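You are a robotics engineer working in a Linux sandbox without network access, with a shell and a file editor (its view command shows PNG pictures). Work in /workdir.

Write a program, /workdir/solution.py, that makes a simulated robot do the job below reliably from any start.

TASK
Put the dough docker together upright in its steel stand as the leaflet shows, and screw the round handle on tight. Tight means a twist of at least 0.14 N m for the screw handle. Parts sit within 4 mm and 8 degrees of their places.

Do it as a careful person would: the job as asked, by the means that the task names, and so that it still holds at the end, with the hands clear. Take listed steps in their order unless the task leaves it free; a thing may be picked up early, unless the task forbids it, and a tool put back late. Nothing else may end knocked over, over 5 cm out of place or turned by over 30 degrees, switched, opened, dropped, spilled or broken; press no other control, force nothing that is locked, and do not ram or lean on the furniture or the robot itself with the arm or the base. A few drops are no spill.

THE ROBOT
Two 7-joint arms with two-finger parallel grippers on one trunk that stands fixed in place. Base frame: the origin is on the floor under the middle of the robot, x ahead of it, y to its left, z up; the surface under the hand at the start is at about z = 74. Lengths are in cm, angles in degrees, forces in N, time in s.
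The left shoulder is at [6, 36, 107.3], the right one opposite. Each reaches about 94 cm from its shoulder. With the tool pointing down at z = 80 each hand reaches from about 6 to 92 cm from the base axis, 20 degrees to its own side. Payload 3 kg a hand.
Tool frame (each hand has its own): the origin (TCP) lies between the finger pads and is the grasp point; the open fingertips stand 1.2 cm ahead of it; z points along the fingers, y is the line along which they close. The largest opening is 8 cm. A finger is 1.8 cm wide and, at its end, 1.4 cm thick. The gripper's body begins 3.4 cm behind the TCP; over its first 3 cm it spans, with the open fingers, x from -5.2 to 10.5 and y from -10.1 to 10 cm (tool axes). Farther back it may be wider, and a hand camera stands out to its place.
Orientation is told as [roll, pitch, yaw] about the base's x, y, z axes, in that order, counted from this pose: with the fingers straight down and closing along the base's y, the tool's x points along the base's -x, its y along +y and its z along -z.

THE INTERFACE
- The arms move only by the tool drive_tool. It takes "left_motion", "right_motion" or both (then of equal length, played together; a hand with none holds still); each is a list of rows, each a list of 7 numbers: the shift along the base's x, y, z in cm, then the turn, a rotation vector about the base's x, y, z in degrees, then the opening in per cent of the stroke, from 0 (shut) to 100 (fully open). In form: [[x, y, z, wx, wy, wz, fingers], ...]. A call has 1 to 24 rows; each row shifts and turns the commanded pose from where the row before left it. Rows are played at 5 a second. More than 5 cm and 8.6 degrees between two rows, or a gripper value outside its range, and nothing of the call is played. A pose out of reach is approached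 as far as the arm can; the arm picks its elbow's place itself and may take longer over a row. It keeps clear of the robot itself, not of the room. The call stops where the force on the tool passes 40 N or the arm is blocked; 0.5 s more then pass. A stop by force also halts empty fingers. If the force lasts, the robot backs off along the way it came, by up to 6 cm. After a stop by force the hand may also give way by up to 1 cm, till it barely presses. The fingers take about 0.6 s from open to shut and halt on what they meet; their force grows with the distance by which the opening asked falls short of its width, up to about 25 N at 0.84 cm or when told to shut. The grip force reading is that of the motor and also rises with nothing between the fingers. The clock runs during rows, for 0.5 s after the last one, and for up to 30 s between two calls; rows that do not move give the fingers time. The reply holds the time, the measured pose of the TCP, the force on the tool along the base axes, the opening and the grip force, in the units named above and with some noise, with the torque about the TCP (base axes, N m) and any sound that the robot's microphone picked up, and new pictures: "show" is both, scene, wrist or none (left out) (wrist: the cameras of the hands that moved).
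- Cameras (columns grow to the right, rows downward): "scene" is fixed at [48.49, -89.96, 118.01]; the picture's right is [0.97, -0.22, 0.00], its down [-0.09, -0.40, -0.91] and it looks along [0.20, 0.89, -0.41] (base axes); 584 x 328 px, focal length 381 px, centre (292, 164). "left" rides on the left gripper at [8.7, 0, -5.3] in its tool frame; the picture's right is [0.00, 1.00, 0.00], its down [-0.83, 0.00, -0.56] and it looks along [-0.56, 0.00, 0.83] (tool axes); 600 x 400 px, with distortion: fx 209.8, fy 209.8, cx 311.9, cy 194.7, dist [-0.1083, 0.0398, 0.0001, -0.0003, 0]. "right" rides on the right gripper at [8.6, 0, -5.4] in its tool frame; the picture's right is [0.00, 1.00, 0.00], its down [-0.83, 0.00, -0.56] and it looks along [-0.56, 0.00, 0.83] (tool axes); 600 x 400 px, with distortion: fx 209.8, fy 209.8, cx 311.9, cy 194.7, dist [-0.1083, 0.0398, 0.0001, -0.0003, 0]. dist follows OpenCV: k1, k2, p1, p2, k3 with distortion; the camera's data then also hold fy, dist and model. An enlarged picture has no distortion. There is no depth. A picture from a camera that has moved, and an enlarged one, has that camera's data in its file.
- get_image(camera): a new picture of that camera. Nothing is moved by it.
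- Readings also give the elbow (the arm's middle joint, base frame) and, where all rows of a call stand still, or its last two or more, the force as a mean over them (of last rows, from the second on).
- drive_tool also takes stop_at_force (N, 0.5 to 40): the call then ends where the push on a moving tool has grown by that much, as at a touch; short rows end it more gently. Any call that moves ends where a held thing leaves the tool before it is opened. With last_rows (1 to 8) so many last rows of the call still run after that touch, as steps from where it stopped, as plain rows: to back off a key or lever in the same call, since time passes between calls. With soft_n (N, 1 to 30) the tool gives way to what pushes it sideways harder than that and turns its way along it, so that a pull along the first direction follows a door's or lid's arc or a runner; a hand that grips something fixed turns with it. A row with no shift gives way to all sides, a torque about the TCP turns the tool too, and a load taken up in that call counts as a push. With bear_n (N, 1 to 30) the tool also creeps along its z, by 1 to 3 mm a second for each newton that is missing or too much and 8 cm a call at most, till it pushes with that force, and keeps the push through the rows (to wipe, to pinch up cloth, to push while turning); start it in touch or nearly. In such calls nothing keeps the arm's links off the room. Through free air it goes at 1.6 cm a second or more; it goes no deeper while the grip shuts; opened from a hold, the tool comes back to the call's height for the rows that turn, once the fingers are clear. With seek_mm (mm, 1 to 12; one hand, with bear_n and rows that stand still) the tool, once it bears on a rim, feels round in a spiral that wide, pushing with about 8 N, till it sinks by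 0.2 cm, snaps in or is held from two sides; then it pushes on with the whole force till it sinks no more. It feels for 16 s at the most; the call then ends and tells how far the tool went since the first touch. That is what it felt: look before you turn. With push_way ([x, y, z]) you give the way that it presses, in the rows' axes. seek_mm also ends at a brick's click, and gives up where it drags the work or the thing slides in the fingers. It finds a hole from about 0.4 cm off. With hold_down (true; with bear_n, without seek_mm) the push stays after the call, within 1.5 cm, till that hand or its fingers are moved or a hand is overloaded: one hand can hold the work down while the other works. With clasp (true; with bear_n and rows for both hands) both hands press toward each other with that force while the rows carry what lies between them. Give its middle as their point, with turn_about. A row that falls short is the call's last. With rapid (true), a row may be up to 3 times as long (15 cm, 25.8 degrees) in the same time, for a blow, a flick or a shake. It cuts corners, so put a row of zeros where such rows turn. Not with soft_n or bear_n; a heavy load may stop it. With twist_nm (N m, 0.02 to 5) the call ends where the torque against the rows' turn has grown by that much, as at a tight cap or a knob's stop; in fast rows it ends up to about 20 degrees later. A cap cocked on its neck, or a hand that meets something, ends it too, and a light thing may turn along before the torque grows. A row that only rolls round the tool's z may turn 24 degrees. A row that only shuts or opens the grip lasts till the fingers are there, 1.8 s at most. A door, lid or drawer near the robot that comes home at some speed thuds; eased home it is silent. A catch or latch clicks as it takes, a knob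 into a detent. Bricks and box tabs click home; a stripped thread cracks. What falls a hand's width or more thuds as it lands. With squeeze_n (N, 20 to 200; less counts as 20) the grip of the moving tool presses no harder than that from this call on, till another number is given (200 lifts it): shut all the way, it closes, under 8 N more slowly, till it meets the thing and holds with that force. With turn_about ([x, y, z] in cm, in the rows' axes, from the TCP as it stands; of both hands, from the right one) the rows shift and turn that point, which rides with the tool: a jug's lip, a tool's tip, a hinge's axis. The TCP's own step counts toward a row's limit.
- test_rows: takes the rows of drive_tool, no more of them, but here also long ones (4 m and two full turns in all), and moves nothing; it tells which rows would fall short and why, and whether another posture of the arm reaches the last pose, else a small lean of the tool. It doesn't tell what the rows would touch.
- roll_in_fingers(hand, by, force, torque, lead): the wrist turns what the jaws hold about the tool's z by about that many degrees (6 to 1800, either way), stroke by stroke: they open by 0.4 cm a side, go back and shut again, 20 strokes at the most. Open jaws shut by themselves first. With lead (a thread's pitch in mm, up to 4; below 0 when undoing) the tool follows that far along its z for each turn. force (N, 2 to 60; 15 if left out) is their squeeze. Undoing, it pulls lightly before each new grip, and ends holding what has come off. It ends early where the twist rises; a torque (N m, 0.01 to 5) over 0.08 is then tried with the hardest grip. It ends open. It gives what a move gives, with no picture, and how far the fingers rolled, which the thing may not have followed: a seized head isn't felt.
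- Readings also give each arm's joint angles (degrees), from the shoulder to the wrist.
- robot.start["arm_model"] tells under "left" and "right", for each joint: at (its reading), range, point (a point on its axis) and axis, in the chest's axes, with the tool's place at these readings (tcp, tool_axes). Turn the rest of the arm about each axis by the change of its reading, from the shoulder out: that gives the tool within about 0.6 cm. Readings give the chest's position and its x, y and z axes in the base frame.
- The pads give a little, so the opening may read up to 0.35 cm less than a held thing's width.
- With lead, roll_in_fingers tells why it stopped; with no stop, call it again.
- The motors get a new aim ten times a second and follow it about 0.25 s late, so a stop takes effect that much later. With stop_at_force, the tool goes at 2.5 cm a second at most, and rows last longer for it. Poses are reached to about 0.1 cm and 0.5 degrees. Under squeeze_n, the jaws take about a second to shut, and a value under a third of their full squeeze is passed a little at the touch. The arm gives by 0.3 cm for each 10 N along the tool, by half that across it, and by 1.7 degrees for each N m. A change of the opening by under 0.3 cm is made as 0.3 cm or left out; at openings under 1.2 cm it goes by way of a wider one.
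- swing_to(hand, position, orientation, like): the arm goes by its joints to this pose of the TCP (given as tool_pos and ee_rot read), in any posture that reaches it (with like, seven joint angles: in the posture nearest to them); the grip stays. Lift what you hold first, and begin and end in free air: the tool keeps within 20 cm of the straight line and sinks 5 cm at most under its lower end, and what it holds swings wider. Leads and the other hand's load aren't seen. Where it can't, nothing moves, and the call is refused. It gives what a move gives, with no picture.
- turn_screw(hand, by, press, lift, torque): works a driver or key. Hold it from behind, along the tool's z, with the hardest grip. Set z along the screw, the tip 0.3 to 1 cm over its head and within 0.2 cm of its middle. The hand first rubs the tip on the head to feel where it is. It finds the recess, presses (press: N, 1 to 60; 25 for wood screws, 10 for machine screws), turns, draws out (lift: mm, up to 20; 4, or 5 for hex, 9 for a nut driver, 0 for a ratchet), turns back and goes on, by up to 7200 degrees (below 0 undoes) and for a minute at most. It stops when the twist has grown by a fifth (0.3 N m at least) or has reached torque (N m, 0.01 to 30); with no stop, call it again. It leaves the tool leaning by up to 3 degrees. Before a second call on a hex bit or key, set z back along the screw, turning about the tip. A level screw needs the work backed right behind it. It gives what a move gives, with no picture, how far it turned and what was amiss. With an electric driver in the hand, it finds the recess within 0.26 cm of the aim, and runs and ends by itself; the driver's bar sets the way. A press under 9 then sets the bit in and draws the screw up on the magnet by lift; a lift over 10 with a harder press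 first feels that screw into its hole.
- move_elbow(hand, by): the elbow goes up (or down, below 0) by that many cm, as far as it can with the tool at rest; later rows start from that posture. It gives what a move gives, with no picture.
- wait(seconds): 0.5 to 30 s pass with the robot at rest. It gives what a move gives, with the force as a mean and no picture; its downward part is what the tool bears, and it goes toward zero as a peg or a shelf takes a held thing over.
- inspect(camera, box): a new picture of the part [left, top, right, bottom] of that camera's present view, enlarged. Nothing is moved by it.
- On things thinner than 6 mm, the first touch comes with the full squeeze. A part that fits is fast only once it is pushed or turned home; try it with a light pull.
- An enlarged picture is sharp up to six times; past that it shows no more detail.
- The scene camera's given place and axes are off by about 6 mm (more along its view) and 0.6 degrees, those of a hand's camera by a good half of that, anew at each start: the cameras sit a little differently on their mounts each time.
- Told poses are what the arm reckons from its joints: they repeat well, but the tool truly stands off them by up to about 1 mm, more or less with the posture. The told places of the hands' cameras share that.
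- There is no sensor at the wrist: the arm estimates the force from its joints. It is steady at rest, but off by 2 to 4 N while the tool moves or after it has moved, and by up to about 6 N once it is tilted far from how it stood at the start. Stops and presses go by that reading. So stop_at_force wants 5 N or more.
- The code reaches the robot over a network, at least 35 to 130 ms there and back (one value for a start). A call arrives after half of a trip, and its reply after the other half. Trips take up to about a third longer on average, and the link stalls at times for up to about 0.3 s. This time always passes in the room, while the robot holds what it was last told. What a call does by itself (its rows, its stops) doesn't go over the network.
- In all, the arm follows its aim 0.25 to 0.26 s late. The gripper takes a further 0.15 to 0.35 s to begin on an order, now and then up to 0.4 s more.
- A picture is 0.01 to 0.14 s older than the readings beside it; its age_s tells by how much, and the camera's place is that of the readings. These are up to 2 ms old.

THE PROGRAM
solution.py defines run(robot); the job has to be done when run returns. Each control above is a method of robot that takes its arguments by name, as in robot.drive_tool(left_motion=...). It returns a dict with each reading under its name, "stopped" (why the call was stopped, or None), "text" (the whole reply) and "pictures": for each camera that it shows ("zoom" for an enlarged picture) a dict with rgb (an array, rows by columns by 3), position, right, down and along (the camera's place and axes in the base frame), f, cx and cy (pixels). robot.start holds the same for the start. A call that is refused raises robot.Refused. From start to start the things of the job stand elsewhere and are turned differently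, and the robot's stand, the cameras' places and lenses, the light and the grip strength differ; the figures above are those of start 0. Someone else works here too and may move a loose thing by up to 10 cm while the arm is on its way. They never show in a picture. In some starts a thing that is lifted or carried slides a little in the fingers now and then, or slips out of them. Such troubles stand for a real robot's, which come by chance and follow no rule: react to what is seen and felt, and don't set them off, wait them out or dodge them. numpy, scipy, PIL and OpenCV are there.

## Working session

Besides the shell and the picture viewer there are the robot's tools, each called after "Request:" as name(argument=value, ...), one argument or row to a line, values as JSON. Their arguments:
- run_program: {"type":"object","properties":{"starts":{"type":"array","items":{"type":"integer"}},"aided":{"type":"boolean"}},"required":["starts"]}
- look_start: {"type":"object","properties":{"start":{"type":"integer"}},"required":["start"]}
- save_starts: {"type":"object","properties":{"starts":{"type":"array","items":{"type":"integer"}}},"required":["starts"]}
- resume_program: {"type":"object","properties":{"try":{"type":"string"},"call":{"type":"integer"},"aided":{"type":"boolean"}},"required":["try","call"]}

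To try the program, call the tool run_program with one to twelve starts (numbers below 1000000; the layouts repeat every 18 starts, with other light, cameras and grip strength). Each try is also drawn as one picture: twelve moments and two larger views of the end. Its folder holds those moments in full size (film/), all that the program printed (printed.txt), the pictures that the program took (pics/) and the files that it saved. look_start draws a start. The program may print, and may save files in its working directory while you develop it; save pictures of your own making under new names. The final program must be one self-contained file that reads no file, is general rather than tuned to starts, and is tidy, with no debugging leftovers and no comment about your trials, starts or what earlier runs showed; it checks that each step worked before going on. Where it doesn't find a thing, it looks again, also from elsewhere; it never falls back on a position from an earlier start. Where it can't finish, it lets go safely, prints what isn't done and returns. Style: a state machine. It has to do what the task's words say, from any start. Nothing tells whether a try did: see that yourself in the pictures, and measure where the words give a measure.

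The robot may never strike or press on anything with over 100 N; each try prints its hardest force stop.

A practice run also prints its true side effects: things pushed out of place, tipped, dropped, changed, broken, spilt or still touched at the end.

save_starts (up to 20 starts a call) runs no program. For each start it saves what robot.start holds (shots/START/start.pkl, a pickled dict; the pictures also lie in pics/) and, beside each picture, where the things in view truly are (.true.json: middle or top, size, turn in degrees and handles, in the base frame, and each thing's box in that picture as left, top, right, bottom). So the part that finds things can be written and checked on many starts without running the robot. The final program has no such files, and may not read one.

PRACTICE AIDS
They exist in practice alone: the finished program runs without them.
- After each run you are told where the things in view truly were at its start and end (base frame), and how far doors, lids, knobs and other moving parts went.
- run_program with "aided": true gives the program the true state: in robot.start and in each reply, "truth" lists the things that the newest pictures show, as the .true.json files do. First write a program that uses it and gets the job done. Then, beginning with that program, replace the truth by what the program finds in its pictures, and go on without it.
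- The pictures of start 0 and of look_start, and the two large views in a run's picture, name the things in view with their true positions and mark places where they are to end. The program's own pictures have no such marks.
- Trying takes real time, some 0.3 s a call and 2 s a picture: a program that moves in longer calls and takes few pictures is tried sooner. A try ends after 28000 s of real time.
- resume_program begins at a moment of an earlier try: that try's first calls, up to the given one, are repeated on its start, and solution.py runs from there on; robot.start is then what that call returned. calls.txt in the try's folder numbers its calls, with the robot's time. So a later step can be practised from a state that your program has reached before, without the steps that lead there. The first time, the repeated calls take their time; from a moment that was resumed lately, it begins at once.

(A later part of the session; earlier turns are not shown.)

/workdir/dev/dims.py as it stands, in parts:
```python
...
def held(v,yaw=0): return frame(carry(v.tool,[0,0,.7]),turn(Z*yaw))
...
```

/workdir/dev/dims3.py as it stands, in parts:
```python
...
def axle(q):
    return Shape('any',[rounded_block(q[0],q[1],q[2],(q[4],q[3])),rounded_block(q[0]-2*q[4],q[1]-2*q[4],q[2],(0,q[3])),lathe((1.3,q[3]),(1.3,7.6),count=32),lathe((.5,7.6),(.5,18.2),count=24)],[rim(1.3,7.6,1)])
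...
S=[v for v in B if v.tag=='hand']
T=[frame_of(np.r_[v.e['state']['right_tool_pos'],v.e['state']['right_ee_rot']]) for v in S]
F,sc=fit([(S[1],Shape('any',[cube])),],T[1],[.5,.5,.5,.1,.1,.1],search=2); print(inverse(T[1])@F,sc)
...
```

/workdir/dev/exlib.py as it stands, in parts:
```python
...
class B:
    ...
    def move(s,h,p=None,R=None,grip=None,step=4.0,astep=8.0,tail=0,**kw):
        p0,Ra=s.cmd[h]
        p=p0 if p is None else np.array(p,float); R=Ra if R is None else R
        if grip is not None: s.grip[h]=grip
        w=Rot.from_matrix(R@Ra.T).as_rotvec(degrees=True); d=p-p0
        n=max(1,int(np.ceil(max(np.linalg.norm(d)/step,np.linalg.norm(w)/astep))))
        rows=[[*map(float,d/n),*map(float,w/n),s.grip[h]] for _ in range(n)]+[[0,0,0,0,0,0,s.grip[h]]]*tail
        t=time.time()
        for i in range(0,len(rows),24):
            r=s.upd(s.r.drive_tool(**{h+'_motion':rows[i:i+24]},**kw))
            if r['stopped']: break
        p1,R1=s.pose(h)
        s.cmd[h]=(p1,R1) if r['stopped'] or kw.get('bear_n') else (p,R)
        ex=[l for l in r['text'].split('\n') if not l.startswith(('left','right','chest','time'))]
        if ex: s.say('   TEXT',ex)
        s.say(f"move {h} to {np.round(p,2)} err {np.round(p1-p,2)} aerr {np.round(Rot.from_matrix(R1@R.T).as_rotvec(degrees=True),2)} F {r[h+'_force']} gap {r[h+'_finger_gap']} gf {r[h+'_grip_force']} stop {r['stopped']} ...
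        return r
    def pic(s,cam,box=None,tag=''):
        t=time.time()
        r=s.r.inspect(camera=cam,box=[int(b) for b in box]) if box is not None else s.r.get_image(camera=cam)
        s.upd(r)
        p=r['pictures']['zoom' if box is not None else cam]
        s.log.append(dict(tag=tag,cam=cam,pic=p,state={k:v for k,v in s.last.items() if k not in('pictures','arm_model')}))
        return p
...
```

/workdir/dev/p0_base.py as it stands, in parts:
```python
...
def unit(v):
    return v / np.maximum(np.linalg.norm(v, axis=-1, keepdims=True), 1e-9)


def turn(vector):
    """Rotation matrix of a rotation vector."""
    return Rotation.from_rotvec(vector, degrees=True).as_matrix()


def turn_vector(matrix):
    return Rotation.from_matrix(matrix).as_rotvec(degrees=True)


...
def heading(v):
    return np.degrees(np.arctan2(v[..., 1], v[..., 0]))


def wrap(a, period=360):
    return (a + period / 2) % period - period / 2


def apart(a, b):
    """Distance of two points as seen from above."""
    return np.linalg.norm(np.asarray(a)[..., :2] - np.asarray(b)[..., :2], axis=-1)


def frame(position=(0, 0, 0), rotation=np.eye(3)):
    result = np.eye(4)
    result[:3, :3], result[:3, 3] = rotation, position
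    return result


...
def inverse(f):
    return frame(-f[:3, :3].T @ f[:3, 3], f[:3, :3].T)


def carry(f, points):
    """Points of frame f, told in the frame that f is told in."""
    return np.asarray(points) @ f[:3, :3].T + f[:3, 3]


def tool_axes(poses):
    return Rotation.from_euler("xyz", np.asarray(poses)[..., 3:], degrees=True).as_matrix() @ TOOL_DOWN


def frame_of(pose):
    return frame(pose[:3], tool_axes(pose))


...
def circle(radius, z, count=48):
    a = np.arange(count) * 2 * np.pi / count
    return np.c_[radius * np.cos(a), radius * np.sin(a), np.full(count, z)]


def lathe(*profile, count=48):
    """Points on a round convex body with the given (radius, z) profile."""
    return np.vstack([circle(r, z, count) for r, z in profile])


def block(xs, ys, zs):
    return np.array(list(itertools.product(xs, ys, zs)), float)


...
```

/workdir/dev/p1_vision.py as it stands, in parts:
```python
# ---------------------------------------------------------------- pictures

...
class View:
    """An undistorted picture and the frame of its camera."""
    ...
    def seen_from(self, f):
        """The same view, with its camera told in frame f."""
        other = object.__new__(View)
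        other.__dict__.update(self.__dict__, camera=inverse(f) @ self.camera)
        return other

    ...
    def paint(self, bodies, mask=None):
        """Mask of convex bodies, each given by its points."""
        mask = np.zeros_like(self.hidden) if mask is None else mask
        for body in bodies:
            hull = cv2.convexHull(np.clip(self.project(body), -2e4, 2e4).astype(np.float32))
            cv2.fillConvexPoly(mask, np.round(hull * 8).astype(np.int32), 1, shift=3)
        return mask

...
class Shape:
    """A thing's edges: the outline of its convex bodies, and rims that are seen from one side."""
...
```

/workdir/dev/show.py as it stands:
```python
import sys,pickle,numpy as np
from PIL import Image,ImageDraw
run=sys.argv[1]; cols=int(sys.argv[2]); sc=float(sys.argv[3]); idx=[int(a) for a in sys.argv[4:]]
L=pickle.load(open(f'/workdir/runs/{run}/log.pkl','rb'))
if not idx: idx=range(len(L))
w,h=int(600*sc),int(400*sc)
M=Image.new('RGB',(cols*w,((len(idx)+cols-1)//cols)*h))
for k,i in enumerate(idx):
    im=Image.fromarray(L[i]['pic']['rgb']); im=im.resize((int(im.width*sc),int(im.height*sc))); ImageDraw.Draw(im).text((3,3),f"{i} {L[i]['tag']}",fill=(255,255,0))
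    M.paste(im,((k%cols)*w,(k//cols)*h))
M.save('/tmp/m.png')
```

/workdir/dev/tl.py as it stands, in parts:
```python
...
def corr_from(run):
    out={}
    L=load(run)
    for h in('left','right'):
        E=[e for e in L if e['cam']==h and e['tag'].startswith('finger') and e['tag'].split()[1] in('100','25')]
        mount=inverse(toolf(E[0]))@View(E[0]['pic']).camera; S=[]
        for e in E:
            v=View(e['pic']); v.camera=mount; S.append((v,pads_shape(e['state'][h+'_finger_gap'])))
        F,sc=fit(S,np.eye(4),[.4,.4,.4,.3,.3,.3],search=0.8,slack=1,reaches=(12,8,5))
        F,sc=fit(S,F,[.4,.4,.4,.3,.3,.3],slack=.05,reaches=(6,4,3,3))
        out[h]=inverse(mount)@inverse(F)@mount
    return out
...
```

```bash
cd /workdir; cp dev/p2_models.py dev/old_models.txt
cat > dev/p2_models.py <<'E'
# ---------------------------------------------------------------- the things of the job


class Solid:
    """An upright prism on a rounded rectangle; with no half sides it is a cylinder."""

    def __init__(self, radius, low, high, half=(0, 0), at=(0, 0)):
        self.radius, self.low, self.high, self.half, self.at = radius, low, high, np.array(half), np.array(at)
        ring = circle(radius, 0, 48) @ turn(Z * 3.75)
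        ring[:, :2] += np.sign(ring[:, :2]) * half + at
        self.points = np.vstack([ring + Z * low, ring + Z * high])

    def distance(self, points):
        side = np.linalg.norm(np.maximum(np.abs(points[..., :2] - self.at) - self.half, 0), axis=-1) - self.radius
        up = np.maximum(self.low - points[..., 2], points[..., 2] - self.high)
        return np.hypot(np.maximum(side, 0), np.maximum(up, 0)) + np.minimum(np.maximum(side, up), 0)

    def rim(self, side):
        """The edge of its top (1) or bottom (-1) face."""
        return self.points[np.r_[0:48, 0] + 48 * (side > 0)], side * Z, False

    def rims(self):
        return [self.rim(1), self.rim(-1)]


class Kind:
    """A sort of thing: the room it takes, how it looks and, for a part, how it is held.

    A part's z runs up the axle. width lies between the jaws, grips are the places along z where it may
    be held, azimuths the ways round z, and it fits in its place at every multiple of period.
    """

    def __init__(self, name, solids, shape, width=0.0, grips=(0.0,), azimuths=range(0, 360, 15), period=15):
        self.name, self.solids, self.shape = name, solids, shape
        self.width, self.grips, self.azimuths, self.period = width, grips, azimuths, period
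        self.points = np.vstack([solid.points for solid in solids])
        self.low, self.high = self.points[:, 2].min(), self.points[:, 2].max()
        self.radius = apart(self.points, (0, 0)).max()

    def distance(self, points):
        return np.min([solid.distance(points) for solid in self.solids], axis=0)


def ring_kind(name, colour, radius):
    body, bore = Solid(radius, -0.5, 0.5), Solid(0.54, -0.5, 0.5)
    return Kind(name, [body], Shape(colour, [body.points], body.rims() + bore.rims()), width=2 * radius)


def pin_wheel_kind():
    boss, hub, bore = Solid(1.09, -0.7, 0.7), Solid(1.8, -0.4, 0.4), Solid(0.53, -0.7, 0.7)
    pin = lathe((0.36, 1.6), (0.36, 2.075), (0.2, 2.67), (0.12, 2.75), count=12) @ turn(Y * 90).T
    shape = Shape("grey", [boss.points, hub.points] + [pin @ turn(Z * a).T for a in range(0, 360, 30)],
                  boss.rims() + hub.rims() + bore.rims())
    return Kind("pin wheel", [boss, Solid(2.75, -0.3, 0.3)], shape, width=5.4, azimuths=range(15, 360, 30), period=30)


def handle_kind():
    ferrule, flutes = Solid(1.18, -3.5, -3.05), Solid(1.235, -1.5, 2.6)
    grip = lathe((1.18, -3.05), (1.18, 3.05), (0.8, 3.5))
    shape = Shape("black", [grip, flutes.points], [ferrule.rim(-1)], plain=[ferrule.points])
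    return Kind("handle", [Solid(1.18, -3.5, 3.05), flutes, Solid(0.8, 3.05, 3.5)], shape, width=2.4, grips=(2.0,))


def axle_kind():
    """Its frame lies at the tip of the thread."""
    thread, rod, collar = Solid(0.4, -1.4, 0), Solid(0.5, -12, -1.4), Solid(1.3, -12.6, -12)
    grip = Solid(0.3, -19.45, -12.6, half=(0.6, 0.9))
    foot = Solid(0.15, -19.6, -19.45, half=(0.6, 0.9))
    end = lathe((0.4, -1.4), (0.4, -0.1), (0.3, 0))
    shape = Shape("black", [np.vstack([grip.points, foot.points])], [collar.rim(1)],
                  plain=[collar.points, rod.points, end])
    return Kind("axle", [thread, rod, collar, grip, foot], shape, width=1.0, grips=(-2.7,), period=180)


def board_kind(name, length, pegs, extras=()):
    plate = Solid(1.3, 0, 1.2, half=(length / 2 - 1.3, 8.7))
    solids = [plate, *extras] + [Solid(0.4, 1.2, 2.0, at=peg) for peg in pegs]
    return Kind(name, solids, Shape("green", [solid.points for solid in (plate, *extras)], [plate.rim(1)]))


def stand_kind():
    disc, boss = Solid(7.0, 0, 2.0), Solid(2.6, 2.0, 5.2)
    return Kind("stand", [disc, boss], Shape("grey", [disc.points, boss.points], [disc.rim(1), boss.rim(1)]))


def leaflet_kind():
    """Its frame lies in the middle of the sheet's foot, with x up the sheet."""
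    sheet = Solid(0.1, -12, 0, half=(15.0, 20.9), at=(15.1, 0))
    return Kind("leaflet", [sheet], Shape("grey", [block((0.2, 30.25), (-21, 21), (0,))]))


def pads_shape(gap):
    """The edges of the two black finger pads, in the tool's frame."""
    seams = np.array([[[0.861, 0.945, 0.8], [0.871, 0.94, -0.45]], [[0.7, 0.8, -0.534], [-0.7, 0.8, -0.535]],
                      [[0.86, 0.1, 1.014], [0.86, 0.7, 1.029]], [[-0.84, 0.6, -0.517], [-0.84, 0.05, -0.503]]])
    seams = seams + Y * gap / 2
    return Shape("dark", rims=[(line, unit(X - Z), True) for line in (*seams, *(seams * [1, -1, 1])[:, ::-1])])


GUIDE, SPACER = ring_kind("guide wheel", "red", 2.6), ring_kind("spacer", "blue", 1.1)
PIN_WHEEL, HANDLE, AXLE = pin_wheel_kind(), handle_kind(), axle_kind()
STAND, LEAFLET = stand_kind(), leaflet_kind()
HOLDER = Solid(0.05, 1.2, 4.2, half=(1.85, 2.15), at=(7, 5.5))
AXLE_BOARD = board_kind("axle board", 23, [(0, -4), (0, 1.5), (0, 7), (-7.5, -4), (-7.5, 5.5)],
                        [HOLDER, Solid(1.7, 1.2, 2.8, at=(7, -3.5))])
PIN_BOARD = board_kind("pin wheel board", 21, [(4, -5), (4, 4), (-6, 4), (-6, -5)])
SOCKET = Shape("any", rims=[STAND.solids[1].rim(1), Solid(0.01, 1.0, 5.2, half=(0.94, 1.24)).rim(1)])
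SOCKET_FLOOR = 1.0  # over the table
LEAFLET_LEAN = 61.1  # from the level
COLLAR_TOP, THREAD = -12.0, 1.4  # along the axle

# The leaflet's steps, from the stand up.
ORDER = [AXLE, GUIDE, PIN_WHEEL, SPACER, PIN_WHEEL, SPACER, PIN_WHEEL, SPACER, PIN_WHEEL, GUIDE, HANDLE]


class Thing:
    """A thing in the room, and the views in which it was measured."""

    def __init__(self, kind, place):
        self.kind, self.place, self.views = kind, place, []

    @property
    def middle(self):
        return carry(self.place, Z * (self.kind.low + self.kind.high) / 2)

    @property
    def points(self):
        return carry(self.place, self.kind.points)

    @property
    def bodies(self):
        return [carry(self.place, solid.points) for solid in self.kind.solids]

    def distance(self, points):
        return self.kind.distance(carry(inverse(self.place), points))


E
cat > dev/p3_arm.py <<'E'
# ---------------------------------------------------------------- the arms

UPPER_ARM, FOREARM, WRIST_BACK, WRIST_SIDE = 32.66, 39.28, 20.7, 8.8
STROKE = 8.0


class Setback(Exception):
    """A step did not work; the message says what was seen or felt."""


def balls(points, radius):
    return np.c_[points, np.full(len(points), radius)]


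def carry_balls(axes, origins, spheres):
    """Balls of one frame, laid out for each of many frames."""
    centres = spheres[:, :3] @ np.swapaxes(axes, -1, -2) + origins[:, None]
    return np.dstack([centres, np.broadcast_to(spheres[:, 3], centres.shape[:2])])


# The gripper's body, the camera and the last link as balls in the tool's frame, margins included.
PALM = np.vstack([balls(block((-0.8, 0.8), np.linspace(-9.1, 9.1, 13), (-4.4,)), 1.3),
                  balls(block((0,), np.linspace(-7.4, 7.4, 7), (-7.2,)), 3.5),
                  balls(block((-2.6, -4.2), (-0.9, 0.9), (-4.5, -6.6)), 1.6)])
CAMERA = np.vstack([balls([[9.1, 0, -6.1]], 2.6), balls([[4.5, 0, -9.5], [7.0, 0, -8.8]], 2.2)])
FLANGE = balls([[0, 0, -13], [0, 0, -18]], 5.2)


def finger_balls(width, gap):
    """Points of the room that the fingers sweep when they close from gap to width."""
    across = (-0.9, -0.3, 0.3, 0.9)
    parts = [block(across, np.linspace(width / 2, gap / 2 + 1.4, 6), (1.2,))]
    parts += [block(across, (width / 2, gap / 2 + 0.7, gap / 2 + out), (z,))
              for z, out in ((0.3, 1.45), (-0.6, 1.55), (-1.5, 2.1), (-2.5, 2.6))]
    points = np.vstack(parts)
    return balls(np.vstack([points, points * [1, -1, 1]]), 0.0)


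def hand_bodies(gap):
    """What the hand's own camera sees of the hand, as convex bodies in the tool's frame."""
    pad = block((-0.9, 0.9), (gap / 2, gap / 2 + 1.5), (-0.55, 1.2))
    shank = np.vstack([block((-0.9, 0.9), (gap / 2 + 0.1, gap / 2 + 1.55), (-0.5,)),
                       block((-1.1, 1.1), (gap / 2 + 0.1, gap / 2 + 2.7), (-2.4, -3.5))])
    return [pad, shank, pad * [1, -1, 1], shank * [1, -1, 1], block((-5.2, 2.3), (-10, 10), (-3.3, -6))]


class Arm:
    """One arm with its gripper and its camera."""

    def __init__(self, robot, side):
        start, model = robot.start, robot.start["arm_model"][side]
        self.robot, self.side, self.readings = robot, side, dict(start)
        self.shoulder = carry(frame(start["chest position"], np.transpose(start["chest axes"])), model["point"][0])
        self.outward = np.sign(self.shoulder[1])
        self.sense = np.sign(np.dot(model["axis"][6], model["tool_axes"][2]))
        self.twists = np.sort(self.sense * np.array(model["range"][6]))
        self.knob = balls([[2.5, 5.5 * self.outward, -13], [5.0, 4.0 * self.outward, -13]], 4.2)
        self.lens = start["pictures"][side]
        self.aim = self.pose
        self.asked_gap = min(self.gap, STROKE)
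        self.mount = inverse(self.tool) @ View(self.lens).camera
        self.correction = np.eye(4)
        self.tone = (*WOOD, 4.85)
        self.held = None  # the part in the fingers, placed in the tool's frame

    # ---- readings

    def call(self, control, **arguments):
        reply = getattr(self.robot, control)(**arguments)
        self.readings.update(reply)
        return reply

    def reading(self, name):
        return np.array(self.readings[f"{self.side}_{name}"], float)

    @property
    def gap(self):
        return float(self.reading("finger_gap"))

    @property
    def pose(self):
        pose = np.r_[self.reading("tool_pos"), self.reading("ee_rot")]
        yaw = heading(pose[:3] - self.shoulder) - self.sense * self.reading("joint angles")[6]
        pose[5] = yaw + wrap(pose[5] - yaw)
        return pose

    @property
    def tool(self):
        return frame_of(self.pose)

    @property
    def home(self):
        return np.array([42, self.shoulder[1], 102, 0, 0, 0.0])

    # ---- what the arm can do

    def posture(self, poses):
        """The wrist's centre, the forearm's way back, the wrist's side and the stretch, with the elbow up."""
        along = tool_axes(poses)[..., 2]
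        hub = poses[:, :3] - WRIST_BACK * along
        back = unit(unit(self.shoulder - hub) + 0.7 * Z)
        for _ in range(3):
            side = unit(back - (back * along).sum(1, keepdims=True) * along)
            wrist = hub + WRIST_SIDE * side
            stretch = np.linalg.norm(self.shoulder - wrist, axis=1)
            inward = unit(self.shoulder - wrist)
            upward = unit(Z - inward[:, 2:] * inward)
            rise = np.arccos(np.clip((stretch ** 2 + FOREARM ** 2 - UPPER_ARM ** 2) / (2 * stretch * FOREARM), -1, 1))
            rise = rise[:, None] + np.radians(12.1)
            back = np.cos(rise) * inward + np.sin(rise) * upward
        return wrist, back, side, stretch

    def strain(self, poses):
        """How hard each pose is on the joints: near 0 when easy, infinite beyond their reach."""
        axes = tool_axes(poses)
        wrist, back, side, stretch = self.posture(poses)
        bearing = heading(wrist - self.shoulder)
        twist = np.degrees(np.arctan2(-(side * axes[..., 1]).sum(1), (side * axes[..., 0]).sum(1)))
        twist = bearing - poses[:, 5] + wrap(twist - bearing + poses[:, 5])
        spare = np.minimum(twist - self.twists[0], self.twists[1] - twist)
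        bend = np.degrees(np.arccos(np.clip(-(back * axes[..., 2]).sum(1), -1, 1)))
        swerve = np.degrees(np.arccos(np.clip((side * unit(self.shoulder - wrist + 200 * back)).sum(1), -1, 1)))
        outward = np.einsum("ij,ij->i", unit(self.shoulder - wrist)[:, :2], side[:, :2]) < 0.2
        fits = ((stretch < 70.8) & (stretch > 27) & (spare > 10) & (bend > 22) & (bend < 150) & (swerve < 100)
                & ~(outward & (bend < 90)) & (poses[:, 1] * self.outward > -20))
        cost = (np.clip(stretch - 66, 0, None) * 0.8 + np.clip(40 - spare, 0, None) * 0.05
                + np.clip(40 - bend, 0, None) * 0.1 + np.abs(twist) * 0.012)
        return np.where(fits, cost, np.inf)

    def body(self, poses, fingers):
        """The hand and the forearm as balls, for each pose."""
        axes = tool_axes(poses)
        wrist, back, side, _ = self.posture(poses)
        hinge = np.cross(axes[..., 2], side)
        centres = [wrist + k * hinge for k in (-7.5, 0, 7.5)] + [wrist - WRIST_SIDE * side - 2 * axes[..., 2]]
        centres += [wrist + d * back + k * hinge for d in (8, 16, 24) for k in (-5, 5)]
        forearm = np.dstack([np.stack(centres, 1), np.full((len(poses), len(centres)), 6.6)])
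        hand = np.vstack([fingers, PALM, CAMERA, FLANGE, self.knob])
        return np.hstack([carry_balls(axes, poses[:, :3], hand), forearm])

    def load(self):
        """The fingers as they stand and what they hold, as balls in the tool's frame."""
        fingers = finger_balls(self.gap, max(self.gap, self.asked_gap))
        return fingers if self.held is None else np.vstack([fingers, balls(self.held.points[::4], 0.0)])

    # ---- moving

    def rows_to(self, start, goal, step):
        path = np.linspace(start, goal, 9)
        axes = tool_axes(path)
        swing = np.linalg.norm(turn_vector(axes[1:] @ np.swapaxes(axes[:-1], 1, 2)), axis=1).max() * 8
        count = int(np.ceil(max(apart(start, goal) and 0, np.linalg.norm(goal[:3] - start[:3]) / step, swing / 8.2, 1)))
        marks = np.r_[0:count, count - 0.3, count] / count if count > 1 else np.array([0.0, 1.0])
        path = start + marks[:, None] * (goal - start)
        axes = tool_axes(path)
        return np.c_[np.diff(path[:, :3], axis=0), turn_vector(axes[1:] @ np.swapaxes(axes[:-1], 1, 2)),
                     np.full(len(path) - 1, 100 * self.asked_gap / STROKE)]

    def drive(self, *route, step=4.5, **guard):
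        """Go straight from pose to pose; False if something stopped the arm."""
        route = [self.aim] + [np.array(pose, float) for pose in route]
        rows = np.vstack([self.rows_to(a, b, step) for a, b in zip(route, route[1:])])
        for first in range(0, len(rows), 24):
            if self.call("drive_tool", **{f"{self.side}_motion": rows[first:first + 24].tolist()}, **guard)["stopped"]:
                self.aim = self.pose
                break
        else:
            self.aim = route[-1]
        if self.held is not None and self.gap < self.held.kind.width - 0.6:
            name, self.held = self.held.kind.name, None
            raise Setback(f"the {name} slipped out of the fingers")
        return not self.readings["stopped"]

    def go(self, *route, within=0.6, step=4.5):
        """Go through free air, and correct what the joints leave undone at the end."""
        goal = np.array(route[-1], float)
        for _ in range(4):
            if not self.drive(*route, step=step):
                raise Setback(f"the {self.side} arm was stopped: {self.readings['stopped']}")
            miss = goal - self.pose
            if np.linalg.norm(miss[:3]) < within and np.abs(miss[3:]).max() < 0.3 + 5 * within:
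                return
            self.aim, route = goal - miss, [goal]
        if np.linalg.norm(miss[:3]) > 1:
            self.aim = self.pose
            raise Setback(f"the {self.side} arm fell short of its pose")

    def set_gap(self, gap):
        self.asked_gap = float(np.clip(gap, 0, STROKE))
        self.drive(self.aim)

    def release(self, gap=STROKE):
        self.held = None
        self.set_gap(gap)

    # ---- looking

    def pixels(self, local):
        """Where points of the camera's frame lie in its distorted picture."""
        k1, k2 = self.lens["dist"][:2]
        flat = local[..., :2] / np.maximum(local[..., 2:], 0.3)
        spread = np.minimum((flat ** 2).sum(-1, keepdims=True), 4)
        return flat * (1 + k1 * spread + k2 * spread ** 2) * self.lens["f"] + [self.lens["cx"], self.lens["cy"]]

    def picture(self, points=None, margin=1.0):
        """The whole picture, or an enlarged one of the given points and a margin round them."""
        if points is None:
            return self.call("get_image", camera=self.side)["pictures"][self.side]
        size = np.array(self.lens["rgb"].shape[1::-1], float)
        local = carry(inverse(self.tool @ self.mount @ self.correction), points)
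        pixels = np.clip(self.pixels(local), 0, size)
        low, high = pixels.min(0), pixels.max(0)
        pad = margin * self.lens["f"] / max(np.median(local[:, 2]), 3)
        half = np.clip(((high - low + 2 * pad) / size).max(), 0.17, 0.98) * size / 2
        middle = np.clip((low + high) / 2, half, size - half)
        box = np.round(np.r_[middle - half, middle + half]).astype(int).tolist()
        return self.call("inspect", camera=self.side, box=box)["pictures"]["zoom"]

    def look(self, points=None, margin=1.0, past_held=True):
        """A view with the camera's true place, in which the hand (and what it holds) is masked."""
        view = View(self.picture(points, margin), self.tone)
        view.camera = view.camera @ self.correction
        view.tool = self.tool
        bodies = hand_bodies(self.gap) + (self.held.bodies if self.held and past_held else [])
        view.hidden = cv2.dilate(view.paint([carry(view.tool, body) for body in bodies]), np.ones((9, 9), np.uint8))
        return view

    def calibrate(self):
        """Find how the camera truly sits from the finger pads, whose places are known."""
        sights = []
        for gap, sides in ((2.0, [(1, -1)]), (STROKE, [(1,), (-1,)])):
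            self.set_gap(gap)
            for side in sides:
                pads = np.vstack([hand_bodies(self.gap)[0] * [1, sign, 1] for sign in side])
                view = View(self.picture(carry(self.tool, pads), 0.4), self.tone)
                sights.append((view.seen_from(self.tool), pads_shape(self.gap)))
        spread = [0.4, 0.4, 0.4, 0.3, 0.3, 0.3]
        seen, _ = fit(sights, np.eye(4), spread, reaches=(12, 8, 5), search=0.8)
        seen, score = fit(sights, seen, spread, reaches=(6, 4, 3, 3), slack=0.05)
        self.correction = inverse(self.mount) @ inverse(seen) @ self.mount
        return score


E
python3 dev/show.py 005_start4 4 0.6 0 1 2 3 4 5 6 8 9 11 12 14 15 16
```

```text
(no output)
```

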